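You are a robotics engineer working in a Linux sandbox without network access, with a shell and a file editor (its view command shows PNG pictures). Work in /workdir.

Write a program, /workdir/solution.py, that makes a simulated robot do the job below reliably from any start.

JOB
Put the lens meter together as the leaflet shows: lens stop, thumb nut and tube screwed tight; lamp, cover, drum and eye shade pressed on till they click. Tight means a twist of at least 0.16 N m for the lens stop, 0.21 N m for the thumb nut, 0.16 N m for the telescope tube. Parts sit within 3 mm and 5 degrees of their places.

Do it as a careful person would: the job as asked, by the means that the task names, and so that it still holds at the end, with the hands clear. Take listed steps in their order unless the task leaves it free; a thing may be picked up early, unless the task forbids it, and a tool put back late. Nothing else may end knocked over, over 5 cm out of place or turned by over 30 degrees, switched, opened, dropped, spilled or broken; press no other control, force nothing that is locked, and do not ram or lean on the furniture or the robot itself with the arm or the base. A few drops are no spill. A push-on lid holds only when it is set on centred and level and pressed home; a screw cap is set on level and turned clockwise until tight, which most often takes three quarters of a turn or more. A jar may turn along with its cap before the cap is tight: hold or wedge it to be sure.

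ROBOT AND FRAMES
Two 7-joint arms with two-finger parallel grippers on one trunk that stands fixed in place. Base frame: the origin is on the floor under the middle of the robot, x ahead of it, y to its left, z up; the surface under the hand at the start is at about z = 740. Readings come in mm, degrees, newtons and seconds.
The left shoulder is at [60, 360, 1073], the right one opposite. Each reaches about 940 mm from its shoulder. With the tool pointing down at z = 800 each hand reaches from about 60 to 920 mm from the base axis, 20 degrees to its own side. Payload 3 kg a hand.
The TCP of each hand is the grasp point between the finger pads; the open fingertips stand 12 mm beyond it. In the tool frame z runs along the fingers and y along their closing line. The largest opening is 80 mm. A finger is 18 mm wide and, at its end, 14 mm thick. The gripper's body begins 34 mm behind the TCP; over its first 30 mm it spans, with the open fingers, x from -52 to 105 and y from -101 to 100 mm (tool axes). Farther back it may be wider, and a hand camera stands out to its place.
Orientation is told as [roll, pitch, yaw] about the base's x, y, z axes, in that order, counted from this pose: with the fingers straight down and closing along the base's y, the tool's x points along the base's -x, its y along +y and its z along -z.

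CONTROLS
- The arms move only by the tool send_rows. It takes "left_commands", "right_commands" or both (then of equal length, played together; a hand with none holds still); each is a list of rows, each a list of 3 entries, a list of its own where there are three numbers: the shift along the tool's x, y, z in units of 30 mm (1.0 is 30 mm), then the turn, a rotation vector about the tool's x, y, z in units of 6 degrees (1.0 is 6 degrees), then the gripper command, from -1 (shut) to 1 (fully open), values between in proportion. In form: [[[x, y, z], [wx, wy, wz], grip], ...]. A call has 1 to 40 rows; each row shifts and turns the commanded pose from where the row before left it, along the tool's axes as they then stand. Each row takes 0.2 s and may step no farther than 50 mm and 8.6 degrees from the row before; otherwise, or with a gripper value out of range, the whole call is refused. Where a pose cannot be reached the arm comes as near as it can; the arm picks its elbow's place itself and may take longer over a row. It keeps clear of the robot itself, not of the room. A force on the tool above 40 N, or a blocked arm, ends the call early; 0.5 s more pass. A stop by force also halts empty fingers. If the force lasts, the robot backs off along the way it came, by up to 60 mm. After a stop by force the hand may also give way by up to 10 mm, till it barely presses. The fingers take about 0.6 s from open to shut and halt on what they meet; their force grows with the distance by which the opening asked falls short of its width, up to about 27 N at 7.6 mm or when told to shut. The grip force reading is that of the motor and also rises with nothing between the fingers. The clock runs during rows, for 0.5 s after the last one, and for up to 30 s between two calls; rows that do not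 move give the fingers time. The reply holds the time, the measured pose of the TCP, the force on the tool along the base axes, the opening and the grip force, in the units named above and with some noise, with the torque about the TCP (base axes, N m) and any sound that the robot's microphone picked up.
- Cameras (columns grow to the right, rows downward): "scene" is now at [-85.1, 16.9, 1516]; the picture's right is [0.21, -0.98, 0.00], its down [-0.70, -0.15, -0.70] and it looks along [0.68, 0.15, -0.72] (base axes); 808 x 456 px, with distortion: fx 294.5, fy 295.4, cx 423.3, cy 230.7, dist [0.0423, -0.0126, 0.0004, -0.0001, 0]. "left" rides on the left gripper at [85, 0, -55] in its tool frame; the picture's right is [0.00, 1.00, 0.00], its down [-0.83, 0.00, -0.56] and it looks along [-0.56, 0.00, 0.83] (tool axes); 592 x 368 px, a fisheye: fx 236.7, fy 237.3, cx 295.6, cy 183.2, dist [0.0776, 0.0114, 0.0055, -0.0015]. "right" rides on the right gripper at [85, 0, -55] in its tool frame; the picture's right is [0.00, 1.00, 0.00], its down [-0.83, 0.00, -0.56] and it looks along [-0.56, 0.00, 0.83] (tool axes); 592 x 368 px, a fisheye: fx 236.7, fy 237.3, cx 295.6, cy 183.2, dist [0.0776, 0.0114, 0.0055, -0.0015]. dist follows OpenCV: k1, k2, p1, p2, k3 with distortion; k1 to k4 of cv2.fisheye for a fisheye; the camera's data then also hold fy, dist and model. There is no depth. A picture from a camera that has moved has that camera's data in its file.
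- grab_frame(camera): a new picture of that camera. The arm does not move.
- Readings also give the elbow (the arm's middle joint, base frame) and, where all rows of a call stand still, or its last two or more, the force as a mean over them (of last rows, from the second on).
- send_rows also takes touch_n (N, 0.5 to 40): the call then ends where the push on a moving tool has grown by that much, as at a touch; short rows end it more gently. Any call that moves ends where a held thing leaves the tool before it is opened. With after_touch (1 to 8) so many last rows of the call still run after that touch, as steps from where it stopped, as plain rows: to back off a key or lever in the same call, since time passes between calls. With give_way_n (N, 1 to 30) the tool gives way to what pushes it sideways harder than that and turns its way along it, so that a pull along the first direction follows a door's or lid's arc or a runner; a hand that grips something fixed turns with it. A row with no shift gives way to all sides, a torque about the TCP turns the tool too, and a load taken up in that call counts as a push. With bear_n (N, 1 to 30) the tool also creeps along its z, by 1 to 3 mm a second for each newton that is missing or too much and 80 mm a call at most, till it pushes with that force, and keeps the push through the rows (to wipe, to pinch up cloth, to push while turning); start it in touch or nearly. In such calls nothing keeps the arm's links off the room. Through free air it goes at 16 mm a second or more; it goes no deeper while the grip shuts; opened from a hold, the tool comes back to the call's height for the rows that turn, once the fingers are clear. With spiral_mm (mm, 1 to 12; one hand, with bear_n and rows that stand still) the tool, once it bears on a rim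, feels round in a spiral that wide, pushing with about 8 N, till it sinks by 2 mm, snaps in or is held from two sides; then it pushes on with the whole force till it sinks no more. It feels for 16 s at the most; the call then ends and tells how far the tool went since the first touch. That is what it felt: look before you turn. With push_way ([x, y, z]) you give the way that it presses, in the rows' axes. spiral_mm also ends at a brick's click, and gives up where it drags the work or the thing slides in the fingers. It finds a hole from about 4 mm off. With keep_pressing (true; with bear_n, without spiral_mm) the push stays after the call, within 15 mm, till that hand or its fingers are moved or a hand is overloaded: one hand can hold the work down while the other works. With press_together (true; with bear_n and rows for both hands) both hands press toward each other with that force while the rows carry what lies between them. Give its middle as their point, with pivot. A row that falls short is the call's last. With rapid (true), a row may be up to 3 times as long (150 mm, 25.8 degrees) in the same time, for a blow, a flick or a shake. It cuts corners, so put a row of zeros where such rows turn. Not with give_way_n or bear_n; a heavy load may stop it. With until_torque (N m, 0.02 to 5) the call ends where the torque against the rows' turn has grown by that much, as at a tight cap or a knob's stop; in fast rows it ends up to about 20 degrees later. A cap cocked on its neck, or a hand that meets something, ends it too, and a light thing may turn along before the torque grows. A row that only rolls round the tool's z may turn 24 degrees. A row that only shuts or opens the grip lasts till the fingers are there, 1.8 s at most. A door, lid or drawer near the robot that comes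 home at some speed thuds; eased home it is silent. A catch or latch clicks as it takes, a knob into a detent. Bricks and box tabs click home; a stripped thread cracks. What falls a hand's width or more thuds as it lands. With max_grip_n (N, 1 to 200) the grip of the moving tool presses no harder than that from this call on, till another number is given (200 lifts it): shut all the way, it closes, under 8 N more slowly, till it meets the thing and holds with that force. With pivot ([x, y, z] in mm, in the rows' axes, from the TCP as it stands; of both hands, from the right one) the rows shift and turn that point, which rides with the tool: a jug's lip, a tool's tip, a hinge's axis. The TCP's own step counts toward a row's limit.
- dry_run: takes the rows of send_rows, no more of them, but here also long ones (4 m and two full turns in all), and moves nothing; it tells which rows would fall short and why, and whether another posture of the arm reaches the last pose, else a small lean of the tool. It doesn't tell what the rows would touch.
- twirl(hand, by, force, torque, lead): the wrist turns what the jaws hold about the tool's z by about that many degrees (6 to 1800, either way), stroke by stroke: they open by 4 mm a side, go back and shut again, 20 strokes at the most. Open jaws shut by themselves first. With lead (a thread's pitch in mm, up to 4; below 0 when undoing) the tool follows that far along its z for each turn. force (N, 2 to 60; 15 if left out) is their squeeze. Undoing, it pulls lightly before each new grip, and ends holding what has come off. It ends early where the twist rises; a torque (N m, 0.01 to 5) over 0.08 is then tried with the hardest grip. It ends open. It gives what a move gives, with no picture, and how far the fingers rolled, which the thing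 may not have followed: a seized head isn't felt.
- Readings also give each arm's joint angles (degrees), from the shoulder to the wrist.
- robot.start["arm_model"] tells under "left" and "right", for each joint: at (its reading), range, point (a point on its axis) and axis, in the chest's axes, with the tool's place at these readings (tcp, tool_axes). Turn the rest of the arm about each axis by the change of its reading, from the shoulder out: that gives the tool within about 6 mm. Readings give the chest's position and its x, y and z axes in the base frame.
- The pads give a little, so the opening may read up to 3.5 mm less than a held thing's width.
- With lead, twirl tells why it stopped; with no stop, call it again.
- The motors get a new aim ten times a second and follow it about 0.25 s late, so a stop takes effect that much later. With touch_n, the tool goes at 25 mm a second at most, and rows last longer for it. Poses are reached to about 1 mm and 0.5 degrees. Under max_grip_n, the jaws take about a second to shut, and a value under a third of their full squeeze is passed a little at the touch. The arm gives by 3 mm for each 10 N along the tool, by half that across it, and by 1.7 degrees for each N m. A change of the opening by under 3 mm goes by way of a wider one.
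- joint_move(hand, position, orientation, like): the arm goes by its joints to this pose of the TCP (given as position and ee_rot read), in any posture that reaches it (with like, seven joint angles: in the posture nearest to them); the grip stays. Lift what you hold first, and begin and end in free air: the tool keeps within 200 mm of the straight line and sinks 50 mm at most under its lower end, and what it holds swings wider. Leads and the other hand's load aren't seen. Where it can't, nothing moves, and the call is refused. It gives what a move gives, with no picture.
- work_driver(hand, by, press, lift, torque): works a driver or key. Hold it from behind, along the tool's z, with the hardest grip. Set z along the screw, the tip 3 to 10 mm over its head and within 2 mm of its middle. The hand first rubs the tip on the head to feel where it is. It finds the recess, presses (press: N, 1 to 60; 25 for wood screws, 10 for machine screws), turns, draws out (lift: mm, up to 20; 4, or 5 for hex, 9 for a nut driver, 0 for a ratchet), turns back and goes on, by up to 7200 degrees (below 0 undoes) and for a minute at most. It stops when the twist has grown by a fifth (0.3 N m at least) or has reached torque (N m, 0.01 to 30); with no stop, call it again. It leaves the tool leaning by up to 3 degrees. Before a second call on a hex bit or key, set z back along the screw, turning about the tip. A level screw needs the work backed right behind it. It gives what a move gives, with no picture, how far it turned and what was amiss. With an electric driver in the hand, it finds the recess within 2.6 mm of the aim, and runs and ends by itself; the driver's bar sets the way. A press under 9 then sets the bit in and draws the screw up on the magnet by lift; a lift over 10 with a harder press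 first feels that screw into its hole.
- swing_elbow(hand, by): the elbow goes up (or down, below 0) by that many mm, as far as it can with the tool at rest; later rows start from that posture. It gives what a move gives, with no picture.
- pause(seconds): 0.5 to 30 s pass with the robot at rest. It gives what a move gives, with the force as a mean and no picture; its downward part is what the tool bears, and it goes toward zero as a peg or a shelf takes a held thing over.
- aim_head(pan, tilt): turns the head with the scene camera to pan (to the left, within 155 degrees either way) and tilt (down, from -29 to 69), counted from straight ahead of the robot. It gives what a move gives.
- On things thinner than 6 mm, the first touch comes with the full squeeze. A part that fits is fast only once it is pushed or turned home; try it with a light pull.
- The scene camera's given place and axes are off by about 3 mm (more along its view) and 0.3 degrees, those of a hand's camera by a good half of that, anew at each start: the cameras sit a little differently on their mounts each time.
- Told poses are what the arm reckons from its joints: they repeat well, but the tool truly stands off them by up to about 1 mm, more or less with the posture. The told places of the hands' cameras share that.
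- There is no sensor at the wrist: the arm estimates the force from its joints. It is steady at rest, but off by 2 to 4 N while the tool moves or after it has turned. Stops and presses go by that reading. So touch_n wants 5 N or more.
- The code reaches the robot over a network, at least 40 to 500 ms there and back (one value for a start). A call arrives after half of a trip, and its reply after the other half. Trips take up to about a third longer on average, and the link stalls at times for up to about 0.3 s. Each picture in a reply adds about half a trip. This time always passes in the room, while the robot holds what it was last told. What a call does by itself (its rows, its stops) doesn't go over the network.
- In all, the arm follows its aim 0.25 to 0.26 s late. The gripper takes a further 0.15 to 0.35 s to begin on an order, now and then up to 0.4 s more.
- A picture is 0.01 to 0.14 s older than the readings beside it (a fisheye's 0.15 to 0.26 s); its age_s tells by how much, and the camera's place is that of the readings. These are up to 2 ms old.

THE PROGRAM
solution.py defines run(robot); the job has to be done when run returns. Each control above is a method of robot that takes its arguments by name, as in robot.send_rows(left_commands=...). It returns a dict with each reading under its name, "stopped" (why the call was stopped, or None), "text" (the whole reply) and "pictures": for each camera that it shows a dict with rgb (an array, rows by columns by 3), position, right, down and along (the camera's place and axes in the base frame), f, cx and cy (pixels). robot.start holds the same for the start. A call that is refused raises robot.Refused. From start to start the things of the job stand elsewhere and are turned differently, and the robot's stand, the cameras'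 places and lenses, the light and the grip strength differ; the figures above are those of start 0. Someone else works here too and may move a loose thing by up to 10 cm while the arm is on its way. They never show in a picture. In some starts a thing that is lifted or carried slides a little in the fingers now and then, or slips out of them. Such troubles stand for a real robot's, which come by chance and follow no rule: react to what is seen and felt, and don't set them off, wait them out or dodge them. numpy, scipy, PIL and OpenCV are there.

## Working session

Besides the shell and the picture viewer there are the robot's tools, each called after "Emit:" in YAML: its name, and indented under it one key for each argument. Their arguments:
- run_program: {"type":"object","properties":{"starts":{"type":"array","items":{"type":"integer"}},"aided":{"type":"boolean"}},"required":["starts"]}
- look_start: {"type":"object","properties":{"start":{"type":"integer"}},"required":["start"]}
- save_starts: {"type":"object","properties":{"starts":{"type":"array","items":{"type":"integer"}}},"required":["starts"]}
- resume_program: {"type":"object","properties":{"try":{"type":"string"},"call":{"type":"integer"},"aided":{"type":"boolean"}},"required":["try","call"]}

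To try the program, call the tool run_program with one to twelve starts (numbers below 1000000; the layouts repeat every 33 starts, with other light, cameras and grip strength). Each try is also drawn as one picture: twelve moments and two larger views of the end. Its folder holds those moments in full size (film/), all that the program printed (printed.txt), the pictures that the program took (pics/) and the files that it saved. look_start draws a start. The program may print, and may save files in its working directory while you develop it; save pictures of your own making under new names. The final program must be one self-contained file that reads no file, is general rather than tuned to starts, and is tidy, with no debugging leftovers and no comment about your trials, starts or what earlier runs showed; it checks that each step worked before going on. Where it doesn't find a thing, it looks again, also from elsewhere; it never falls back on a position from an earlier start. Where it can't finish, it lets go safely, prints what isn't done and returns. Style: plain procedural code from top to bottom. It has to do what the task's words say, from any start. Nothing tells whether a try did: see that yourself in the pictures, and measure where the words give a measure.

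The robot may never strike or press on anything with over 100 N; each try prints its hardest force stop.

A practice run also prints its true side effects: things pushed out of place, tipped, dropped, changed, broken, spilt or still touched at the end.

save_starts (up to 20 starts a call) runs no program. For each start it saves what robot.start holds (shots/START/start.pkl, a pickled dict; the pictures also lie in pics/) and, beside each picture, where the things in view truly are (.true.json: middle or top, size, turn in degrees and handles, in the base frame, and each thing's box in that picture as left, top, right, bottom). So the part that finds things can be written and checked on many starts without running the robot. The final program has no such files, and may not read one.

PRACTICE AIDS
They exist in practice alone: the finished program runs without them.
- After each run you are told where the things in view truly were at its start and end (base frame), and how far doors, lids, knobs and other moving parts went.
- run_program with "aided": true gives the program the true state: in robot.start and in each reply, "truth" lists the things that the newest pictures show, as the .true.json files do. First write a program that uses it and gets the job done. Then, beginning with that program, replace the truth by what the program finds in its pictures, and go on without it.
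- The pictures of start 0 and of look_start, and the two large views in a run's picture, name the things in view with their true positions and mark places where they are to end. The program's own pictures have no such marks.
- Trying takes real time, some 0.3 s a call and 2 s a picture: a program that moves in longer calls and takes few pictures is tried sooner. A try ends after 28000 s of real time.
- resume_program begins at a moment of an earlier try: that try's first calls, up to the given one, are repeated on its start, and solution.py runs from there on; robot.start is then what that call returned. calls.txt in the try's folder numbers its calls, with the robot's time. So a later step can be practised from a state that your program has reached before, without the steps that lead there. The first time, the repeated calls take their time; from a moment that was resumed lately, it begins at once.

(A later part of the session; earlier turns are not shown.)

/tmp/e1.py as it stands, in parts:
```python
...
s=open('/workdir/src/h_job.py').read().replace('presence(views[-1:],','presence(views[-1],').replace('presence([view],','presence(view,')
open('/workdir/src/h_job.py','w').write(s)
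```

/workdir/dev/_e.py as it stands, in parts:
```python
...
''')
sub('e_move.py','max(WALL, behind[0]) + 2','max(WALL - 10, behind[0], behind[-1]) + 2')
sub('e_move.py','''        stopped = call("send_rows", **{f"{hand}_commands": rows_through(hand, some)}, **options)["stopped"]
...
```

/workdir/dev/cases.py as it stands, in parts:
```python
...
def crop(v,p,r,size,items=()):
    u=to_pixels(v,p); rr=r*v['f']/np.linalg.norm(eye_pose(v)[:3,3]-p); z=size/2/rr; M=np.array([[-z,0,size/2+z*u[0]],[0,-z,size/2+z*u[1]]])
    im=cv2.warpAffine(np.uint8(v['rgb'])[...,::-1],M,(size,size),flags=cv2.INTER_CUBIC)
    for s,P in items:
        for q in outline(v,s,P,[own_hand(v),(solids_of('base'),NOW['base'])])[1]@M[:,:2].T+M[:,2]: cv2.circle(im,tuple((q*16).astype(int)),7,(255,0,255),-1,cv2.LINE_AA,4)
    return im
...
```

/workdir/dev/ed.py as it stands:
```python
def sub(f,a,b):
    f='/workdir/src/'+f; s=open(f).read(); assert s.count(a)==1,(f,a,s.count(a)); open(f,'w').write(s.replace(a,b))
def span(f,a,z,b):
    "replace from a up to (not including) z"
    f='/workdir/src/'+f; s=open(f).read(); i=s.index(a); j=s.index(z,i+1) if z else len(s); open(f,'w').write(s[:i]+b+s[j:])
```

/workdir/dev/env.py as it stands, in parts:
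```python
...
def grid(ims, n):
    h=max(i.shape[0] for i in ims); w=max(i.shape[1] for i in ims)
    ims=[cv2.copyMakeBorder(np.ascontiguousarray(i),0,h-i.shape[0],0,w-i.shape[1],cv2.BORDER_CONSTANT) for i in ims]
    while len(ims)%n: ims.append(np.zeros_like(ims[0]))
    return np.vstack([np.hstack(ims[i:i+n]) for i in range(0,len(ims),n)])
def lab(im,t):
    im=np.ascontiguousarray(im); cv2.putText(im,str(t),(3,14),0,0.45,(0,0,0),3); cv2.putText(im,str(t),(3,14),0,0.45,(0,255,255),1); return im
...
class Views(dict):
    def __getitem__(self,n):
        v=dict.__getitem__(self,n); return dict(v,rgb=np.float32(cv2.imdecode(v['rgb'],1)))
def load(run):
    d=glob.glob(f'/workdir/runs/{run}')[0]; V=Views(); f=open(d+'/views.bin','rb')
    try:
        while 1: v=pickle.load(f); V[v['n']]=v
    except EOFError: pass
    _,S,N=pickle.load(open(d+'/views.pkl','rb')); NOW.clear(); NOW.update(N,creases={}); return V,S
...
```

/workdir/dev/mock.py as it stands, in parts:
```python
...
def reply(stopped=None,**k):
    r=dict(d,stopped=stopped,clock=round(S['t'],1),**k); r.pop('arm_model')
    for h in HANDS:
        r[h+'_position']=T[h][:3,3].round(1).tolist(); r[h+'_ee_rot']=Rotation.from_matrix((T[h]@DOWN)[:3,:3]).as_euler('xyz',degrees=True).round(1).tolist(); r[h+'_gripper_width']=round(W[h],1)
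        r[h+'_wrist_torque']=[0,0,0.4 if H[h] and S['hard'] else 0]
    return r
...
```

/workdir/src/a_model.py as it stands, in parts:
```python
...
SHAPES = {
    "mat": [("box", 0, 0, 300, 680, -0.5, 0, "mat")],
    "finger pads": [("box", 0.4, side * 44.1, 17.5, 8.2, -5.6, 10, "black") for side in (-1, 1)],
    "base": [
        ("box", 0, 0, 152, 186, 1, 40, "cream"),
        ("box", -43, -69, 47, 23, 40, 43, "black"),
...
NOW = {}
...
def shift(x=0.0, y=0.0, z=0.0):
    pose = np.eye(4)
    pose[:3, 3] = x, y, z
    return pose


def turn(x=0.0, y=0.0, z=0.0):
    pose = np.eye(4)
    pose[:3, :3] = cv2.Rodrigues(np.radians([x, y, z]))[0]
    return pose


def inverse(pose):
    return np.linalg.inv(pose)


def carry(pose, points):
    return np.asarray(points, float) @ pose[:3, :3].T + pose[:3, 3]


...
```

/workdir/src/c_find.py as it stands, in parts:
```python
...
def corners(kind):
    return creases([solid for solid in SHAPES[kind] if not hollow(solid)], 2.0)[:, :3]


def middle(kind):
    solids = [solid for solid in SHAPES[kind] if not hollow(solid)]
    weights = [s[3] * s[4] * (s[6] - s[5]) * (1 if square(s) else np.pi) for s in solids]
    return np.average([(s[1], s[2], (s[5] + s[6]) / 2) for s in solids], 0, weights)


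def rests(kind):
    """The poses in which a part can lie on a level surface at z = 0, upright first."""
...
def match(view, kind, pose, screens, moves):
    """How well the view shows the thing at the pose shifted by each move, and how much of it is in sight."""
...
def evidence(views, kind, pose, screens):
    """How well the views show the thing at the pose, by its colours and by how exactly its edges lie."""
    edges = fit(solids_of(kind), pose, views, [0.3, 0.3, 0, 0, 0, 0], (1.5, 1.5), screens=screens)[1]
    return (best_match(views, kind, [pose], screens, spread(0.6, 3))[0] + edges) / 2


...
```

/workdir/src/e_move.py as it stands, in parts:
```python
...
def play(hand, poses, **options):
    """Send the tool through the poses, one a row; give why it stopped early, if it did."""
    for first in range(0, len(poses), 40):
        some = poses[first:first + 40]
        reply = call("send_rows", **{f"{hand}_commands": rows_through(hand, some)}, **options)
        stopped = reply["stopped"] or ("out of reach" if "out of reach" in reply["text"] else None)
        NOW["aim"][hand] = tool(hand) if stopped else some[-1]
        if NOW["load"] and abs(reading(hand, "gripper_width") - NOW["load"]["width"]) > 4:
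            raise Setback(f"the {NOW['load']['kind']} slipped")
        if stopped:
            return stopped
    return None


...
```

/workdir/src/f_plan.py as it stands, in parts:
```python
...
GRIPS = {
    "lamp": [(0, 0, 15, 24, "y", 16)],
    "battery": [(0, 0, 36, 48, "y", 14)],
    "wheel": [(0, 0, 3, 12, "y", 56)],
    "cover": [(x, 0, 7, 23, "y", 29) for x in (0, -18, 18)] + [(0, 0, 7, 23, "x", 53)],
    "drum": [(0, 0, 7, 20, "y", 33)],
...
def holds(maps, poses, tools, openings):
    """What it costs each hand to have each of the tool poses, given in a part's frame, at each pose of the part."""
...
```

```bash
cd /workdir/dev && python - <<'EOF'
from ed import *
sub('e_move.py','''("out of reach" if "out of reach" in reply["text"] else None)''','''("out of reach" if any("out of reach" in name for name in reply) else None)''')
EOF
cat > h1.py <<'EOF'
from env import *
out=[]
for d in sorted(glob.glob('/workdir/runs/01[69]*'))[int(sys.argv[1])::2]:
    run=d.split('/')[-1]; V,S=load(run); last=None
    for n,tag,uv,_,items in S:
        if tag.endswith(' held'): last=n
        if not tag.endswith(' hold') or last is None: continue
        last=None; kind=tag.split()[0]; v=V[n]; at=v['tool']; E=items[-1][1]; held=inverse(at)@E
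        moves=np.array([(x,y,z) for x in np.arange(-2,2.1,0.5) for y in (-.4,0,.4) for z in np.arange(-6,12.1,0.5)]); R=[]
        for a in range(-24,25,3):
            sc,sh=match(v,kind,at@turn(y=a)@held,[],moves@at[:3,:3].T); R.append(sc)
        R=np.array(R); i,j=np.unravel_index(R.argmax(),R.shape); near=R[8][np.linalg.norm(moves,axis=1)<1.3].max()
        out.append((run,n,kind,near,R.max(),3*i-24,moves[j],evidence([v],kind,shift(*at[:3,:3]@moves[np.where(np.linalg.norm(moves,axis=1)<1.3,R[8],0).argmax()])@E,[])))
pickle.dump(out,open(f'/workdir/tmp/h1_{sys.argv[1]}.pkl','wb'))
EOF
(OMP_NUM_THREADS=1 python h1.py 0 & OMP_NUM_THREADS=1 python h1.py 1; wait); python - <<'EOF'
import pickle,numpy as np
np.set_printoptions(precision=2,suppress=True)
O=pickle.load(open('/workdir/tmp/h1_0.pkl','rb'))+pickle.load(open('/workdir/tmp/h1_1.pkl','rb')); print(len(O))
for o in sorted(O,key=lambda o:o[3]-o[4])[:22]: print(o[:3],round(o[3],2),round(o[4],2),o[5],o[6],round(o[7],2))
print([(o[2],round(o[3],2),round(o[7],2)) for o in sorted(O,key=lambda o:o[7])[:14]])
EOF
```

```text
335
('016_start30', 319, 'arm') 0.58 0.78 0 [0.  0.  3.5] 0.46
('016_start9', 304, 'lamp') 0.56 0.75 18 [-2.  0. -3.] 0.34
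('019_start3', 51, 'battery') 0.51 0.68 3 [-2.   0.4  7.5] 0.44
('016_start30', 570, 'pin') 0.6 0.75 24 [-2.  0.  2.] 0.46
('016_start30', 508, 'pin') 0.59 0.7 24 [ 1.  0. -1.] 0.23
('019_start9', 243, 'table') 0.61 0.73 21 [-1.   0.   1.5] 0.65
('016_start9', 145, 'lamp') 0.68 0.77 18 [-2.  0. -3.] 0.37
('016_start8', 659, 'eyepiece') 0.69 0.76 3 [-2.  0.  3.] 0.66
('019_start31', 301, 'table') 0.63 0.71 18 [-2.  0.  4.] 0.67
('019_start14', 159, 'lamp') 0.7 0.77 21 [-2.  0. -3.] 0.54
('016_start11', 135, 'drum') 0.63 0.7 -15 [-1.  -0.4  5. ] 0.5
('019_start28', 200, 'drum') 0.62 0.68 0 [-2.   0.   3.5] 0.5
('016_start8', 266, 'table') 0.67 0.74 18 [-1.5  0.   0.5] 0.76
('016_start1', 33, 'lamp') 0.65 0.71 -21 [0.5 0.  4. ] 0.6
('019_start11', 144, 'drum') 0.66 0.72 -15 [ 1.5 -0.4  2.5] 0.55
('016_start0', 226, 'table') 0.68 0.74 18 [-0.5  0.4  3.5] 0.74
('019_start3', 338, 'pad') 0.43 0.48 3 [-2.   0.   2.5] 0.35
('016_start30', 888, 'eyepiece') 0.71 0.76 3 [-2.  0.  1.] 0.71
('019_start19', 693, 'eyepiece') 0.7 0.74 3 [-2.  0.  2.] 0.66
('016_start1', 469, 'pin') 0.5 0.54 21 [-2.  0.  0.] 0.46
('019_start22', 535, 'nut') 0.67 0.71 3 [-2.  0.  1.] 0.64
('019_start11', 166, 'stop') 0.68 0.72 0 [-2.   0.   1.5] 0.63
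[('pin', np.float64(0.59), np.float64(0.23)), ('pin', np.float64(0.44), np.float64(0.33)), ('pin', np.float64(0.28), np.float64(0.34)), ('lamp', np.float64(0.56), np.float64(0.34)), ('pin', np.float64(0.41), np.float64(0.34)), ('pin', np.float64(0.41), np.float64(0.35)), ('pad', np.float64(0.43), np.float64(0.35)), ('pin', np.float64(0.36), np.float64(0.35)), ('pin', np.float64(0.36), np.float64(0.36)), ('pin', np.float64(0.41), np.float64(0.37)), ('pin', np.float64(0.39), np.float64(0.37)), ('lamp', np.float64(0.68), np.float64(0.37)), ('pin', np.float64(0.36), np.float64(0.37)), ('pin', np.float64(0.4), np.float64(0.37))]
```

```bash
cd /workdir/dev && cat > _t.py <<'EOF'
from cases import *
O=pickle.load(open('/workdir/tmp/h1_0.pkl','rb'))+pickle.load(open('/workdir/tmp/h1_1.pkl','rb')); ims=[]; H=[]
top=sorted(O,key=lambda o:o[3]-o[4])[:18]; pics={}
for run in sorted({o[0] for o in O}):
    V,S=load(run)
    for o in [o for o in O if o[0]==run]:
        E=[s for s in S if s[0]==o[1] and s[1].endswith('hold')][0][4][-1][1]; h=[s for s in S if s[0]<o[1] and s[1].endswith('held')][-1]
        H.append(dict(run=run,n=o[1],kind=o[2],E=E,view=dict.__getitem__(V,o[1]),first=dict.__getitem__(V,h[0]),mount=NOW['mount'],cast=NOW['cast']))
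        if any(o is t for t in top):
            k=o[2]; r=min(38,np.linalg.norm(corners(k)-middle(k),axis=1).max()+5); E0=h[4][-1][1]
            pics[o[:2]]=lab(np.hstack([crop(V[h[0]],carry(E0,middle(k)),r,150,[(SHAPES[k],E0)]),crop(V[o[1]],carry(E,middle(k)),r,150,[(SHAPES[k],E)])]),f'{run[2:3]}{run[9:]} {o[1]} {k}')
pickle.dump(H,open('/workdir/tmp/holds.pkl','wb'))
cv2.imwrite('/workdir/tmp/a.png',grid([pics[o[:2]] for o in top],5))
EOF
python _t.py
```

```text
(no output)
```

View /workdir/tmp/a.png

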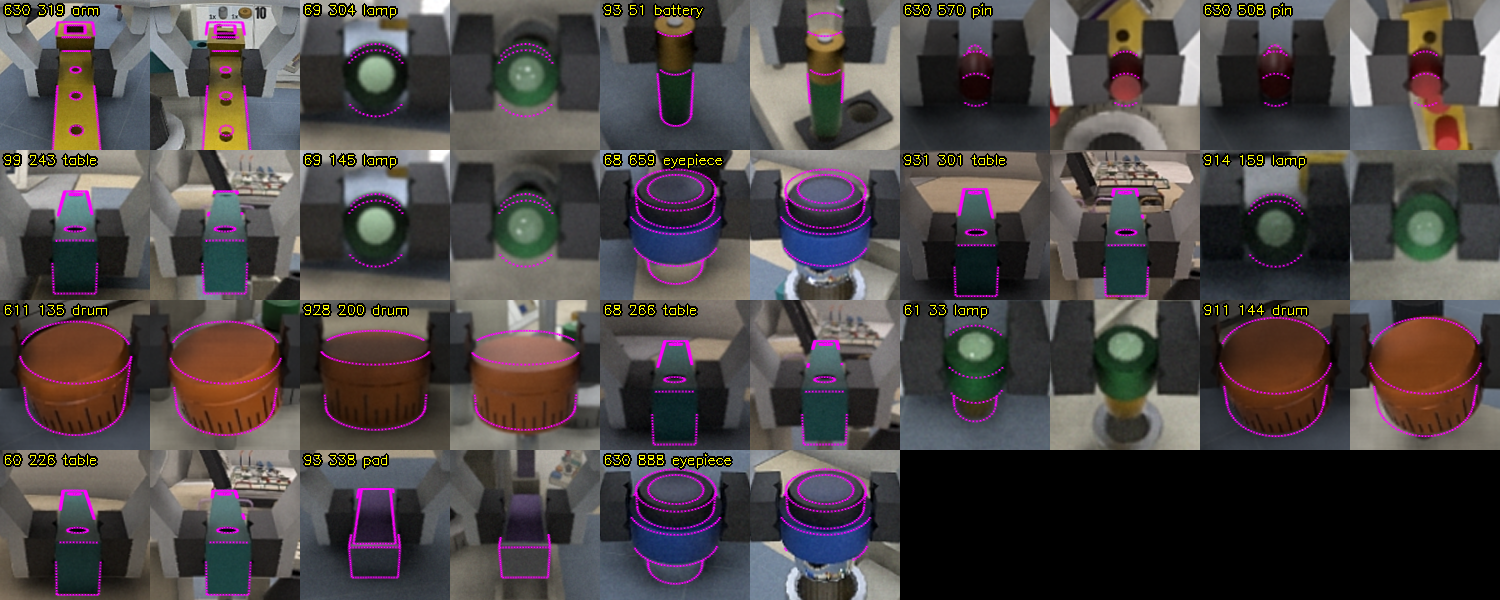

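```bash
cd /workdir/dev && grep -h -A9 "^drum #" ../runs/019_start11/log.txt | cut -c1-140; cat > _t.py <<'EOF'
from env import *
H=pickle.load(open('/workdir/tmp/holds.pkl','rb')); NOW.update(creases={},fitted=[]); out=[]
for h in H[int(sys.argv[1])::2]:
    NOW.update(mount=h['mount'],cast=h['cast']); v=dict(h['view'],rgb=np.float32(cv2.imdecode(h['view']['rgb'],1))); k=h['kind']
    e=np.array([evidence([v],k,shift(z=-s)@h['E'],[]) for s in np.arange(0,10.1,0.5)]); out.append((h['run'],h['n'],k,e))
pickle.dump(out,open(f'/workdir/tmp/h2_{sys.argv[1]}.pkl','wb'))
EOF
(OMP_NUM_THREADS=1 python _t.py 0 & OMP_NUM_THREADS=1 python _t.py 1; wait); python - <<'EOF'
import pickle,numpy as np
np.set_printoptions(precision=2,suppress=True,linewidth=200)
O=pickle.load(open('/workdir/tmp/h2_0.pkl','rb'))+pickle.load(open('/workdir/tmp/h2_1.pkl','rb'))
for o in sorted(O,key=lambda o:o[3][:3].max()-o[3][3:].max())[:16]: print(o[:3],o[3].argmax()/2,(o[3]*100).astype(int))
print([(o[2],int(100*o[3].max())) for o in sorted(O,key=lambda o:o[3].max())[:14]])
EOF
```

```text
drum #131 t=263.7 left pitch -8->-8 yaw -20->111 w33 cost 7.5 SLANT [-13.   0.  -0.] 
  above 0.89 [0.42 0.64]
  near 0.8 [0.05 0.18]
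  width 33.9 off [0.54 0.01 0.67] [-0.12 -0.   -0.01]
  in hand 0.47 0.69 [-0.28 -0.44 -0.36] 0.0 wide 0.5 [-0.73 -0.72  1.  ] -3.6 33.9
  base 0.7 [-0.2  -0.72  0.22] [ 0.11 -0.05  0.21]
    #146 touch; line 
  down [-0.52 -0.49 12.03]
    #147 it sank and bears again, or is held from two sides; the commanded pose is now the measured one {'the left tool went since the first
  spiral [-1.02 -0.39  3.93]
('016_start30', 319, 'arm') 3.5 [38 39 43 46 50 56 71 76 75 55 52 48 46 40 37 33 28 28 26 23 26]
('016_start9', 304, 'lamp') 7.5 [14 15 16 18 17 18 21 24 25 27 33 38 45 47 48 48 48 48 45 45 45]
('016_start9', 145, 'lamp') 6.0 [21 22 23 24 26 27 28 34 38 50 53 54 54 54 53 53 51 51 43 38 39]
('019_start28', 200, 'drum') 2.0 [25 32 46 61 70 45 30 23 18 17 17 17 18 16 17 18 20 20 21 22 22]
('019_start3', 51, 'battery') 6.5 [42 42 43 45 45 45 48 48 48 50 56 57 61 61 60 58 55 54 54 53 50]
('019_start14', 159, 'lamp') 4.0 [31 32 32 30 28 35 42 44 45 45 44 45 43 37 32 35 37 37 37 37 37]
('016_start8', 659, 'eyepiece') 1.5 [45 49 62 69 65 55 48 45 44 40 36 33 30 26 26 29 28 22 21 21 22]
('019_start3', 338, 'pad') 3.0 [32 32 32 30 31 36 37 36 31 30 29 27 27 25 24 22 20 19 18 17 17]
('016_start30', 508, 'pin') 1.5 [33 40 41 45 39 37 35 38 32 25 23 16 17 15 16 15 12 11  9  7  7]
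('016_start30', 283, 'table') 2.0 [48 57 63 65 66 62 58 56 54 55 54 55 54 52 47 44 41 39 40 39 38]
('019_start2', 540, 'tube') 1.5 [58 57 60 63 52 47 38 37 37 36 38 32 30 28 26 24 23 24 23 23 25]
('019_start12', 141, 'cover') 1.5 [65 70 77 81 52 55 48 49 39 51 40 33 28 29 25 23 21 22 21 19 21]
('019_start22', 353, 'arm') 2.0 [58 66 69 67 72 67 54 47 45 40 30 33 27 27 25 23 23 21 23 27 24]
('019_start19', 627, 'tube') 1.5 [63 64 57 67 64 55 51 46 45 42 40 38 34 32 29 28 28 27 26 26 26]
('016_start14', 50, 'battery') 8.0 [41 40 40 39 36 37 38 40 40 40 42 41 40 40 40 41 44 43 39 38 39]
('016_start8', 283, 'pad') 1.5 [48 51 58 60 53 50 49 45 46 44 42 40 37 35 33 31 29 25 24 23 22]
[('pin', 29), ('pin', 32), ('lamp', 32), ('wheel', 32), ('wheel', 33), ('pin', 33), ('shade', 34), ('pin', 34), ('pin', 34), ('pin', 35), ('lamp', 35), ('pin', 35), ('lamp', 35), ('pin', 36)]
```

```bash
cd /workdir/dev && cat > _t.py <<'EOF'
from env import *
NOW.update(creases={},fitted=[])
U=pickle.load(open('/workdir/tmp/u1_0.pkl','rb'))+pickle.load(open('/workdir/tmp/u1_1.pkl','rb'))
for k in GRIPS:
    print(k,'rests',[round(np.degrees(np.arccos(r[2,2])),1).item() for r in rests(k)],'| seen (tilt,low,free,rest):',[(round(np.degrees(np.arccos(c['B'][0][2][2,2]))),round(carry(c['B'][0][2],corners(k))[:,2].min()-740),int(100*c['B'][0][0]),int(100*c['A'][0][0]) if c['A'] else 0) for c in U if c['kind']==k and c['B']])
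EOF
python _t.py
```

```text
lamp rests [0.0, 90.0, 180.0] | seen (tilt,low,free,rest): [(82, -1, 76, 66), (179, -1, 58, 54), (81, -1, 69, 52), (84, 39, 63, 0)]
battery rests [0.0, 90.0, 180.0] | seen (tilt,low,free,rest): [(91, -2, 67, 64), (90, -1, 73, 69), (91, -2, 72, 65), (89, -2, 70, 65), (90, -1, 73, 69), (89, -1, 62, 53), (92, -3, 66, 56)]
wheel rests [0.0, 180.0, 90.0] | seen (tilt,low,free,rest): [(180, 38, 87, 0), (0, -2, 83, 74), (0, -1, 85, 78), (0, -3, 77, 58)]
cover rests [0.0, 180.0, 90.0, 90.0, 90.0, 90.0] | seen (tilt,low,free,rest): [(90, -2, 77, 69), (180, -1, 80, 74), (179, -1, 77, 73), (90, -2, 79, 64)]
drum rests [0.0, 180.0, 90.0] | seen (tilt,low,free,rest): [(1, 0, 82, 80), (1, -2, 86, 79), (1, -2, 91, 74)]
stop rests [0.0, 90.0, 180.0] | seen (tilt,low,free,rest): [(90, -3, 59, 44), (91, -2, 71, 58), (0, 38, 79, 0)]
table rests [0.0, 90.0, 90.0, 180.0, 90.0, 90.0] | seen (tilt,low,free,rest): [(180, -1, 88, 78), (172, -5, 71, 83), (173, 42, 76, 30), (89, -2, 84, 61)]
pad rests [0.0, 180.0, 90.0, 90.0, 90.0, 90.0] | seen (tilt,low,free,rest): [(5, 39, 79, 0), (1, -1, 72, 70), (1, 43, 81, 0)]
arm rests [0.0, 90.0, 90.0, 173.1, 90.0, 90.0] | seen (tilt,low,free,rest): [(1, 0, 86, 87), (1, -1, 87, 84), (1, -1, 85, 85), (0, 0, 87, 87)]
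pin rests [0.0, 90.0, 180.0] | seen (tilt,low,free,rest): [(94, -1, 68, 66), (1, -1, 75, 75), (92, 0, 73, 71), (100, 38, 70, 0), (1, 0, 76, 75), (95, 38, 76, 0), (1, -1, 81, 0), (92, -2, 75, 62), (83, 39, 65, 0), (3, -2, 77, 74)]
bridge rests [0.0, 180.0, 90.0, 90.0, 90.0] | seen (tilt,low,free,rest): [(0, -1, 81, 76), (0, -1, 80, 77)]
tube rests [0.0, 90.0, 180.0] | seen (tilt,low,free,rest): [(42, 134, 40, 56), (27, -33, 32, 36), (92, -2, 62, 58), (50, 116, 28, 34)]
nut rests [0.0, 180.0, 90.0] | seen (tilt,low,free,rest): [(179, -2, 76, 66), (179, -1, 69, 65), (3, -1, 72, 72)]
eyepiece rests [0.0, 180.0, 90.0] | seen (tilt,low,free,rest): [(1, 0, 69, 67), (91, 38, 73, 0), (92, -1, 73, 68)]
shade rests [0.0, 180.0, 77.9] | seen (tilt,low,free,rest): [(0, 0, 77, 77), (77, -1, 66, 59), (0, -1, 82, 79), (0, 0, 79, 79)]
```

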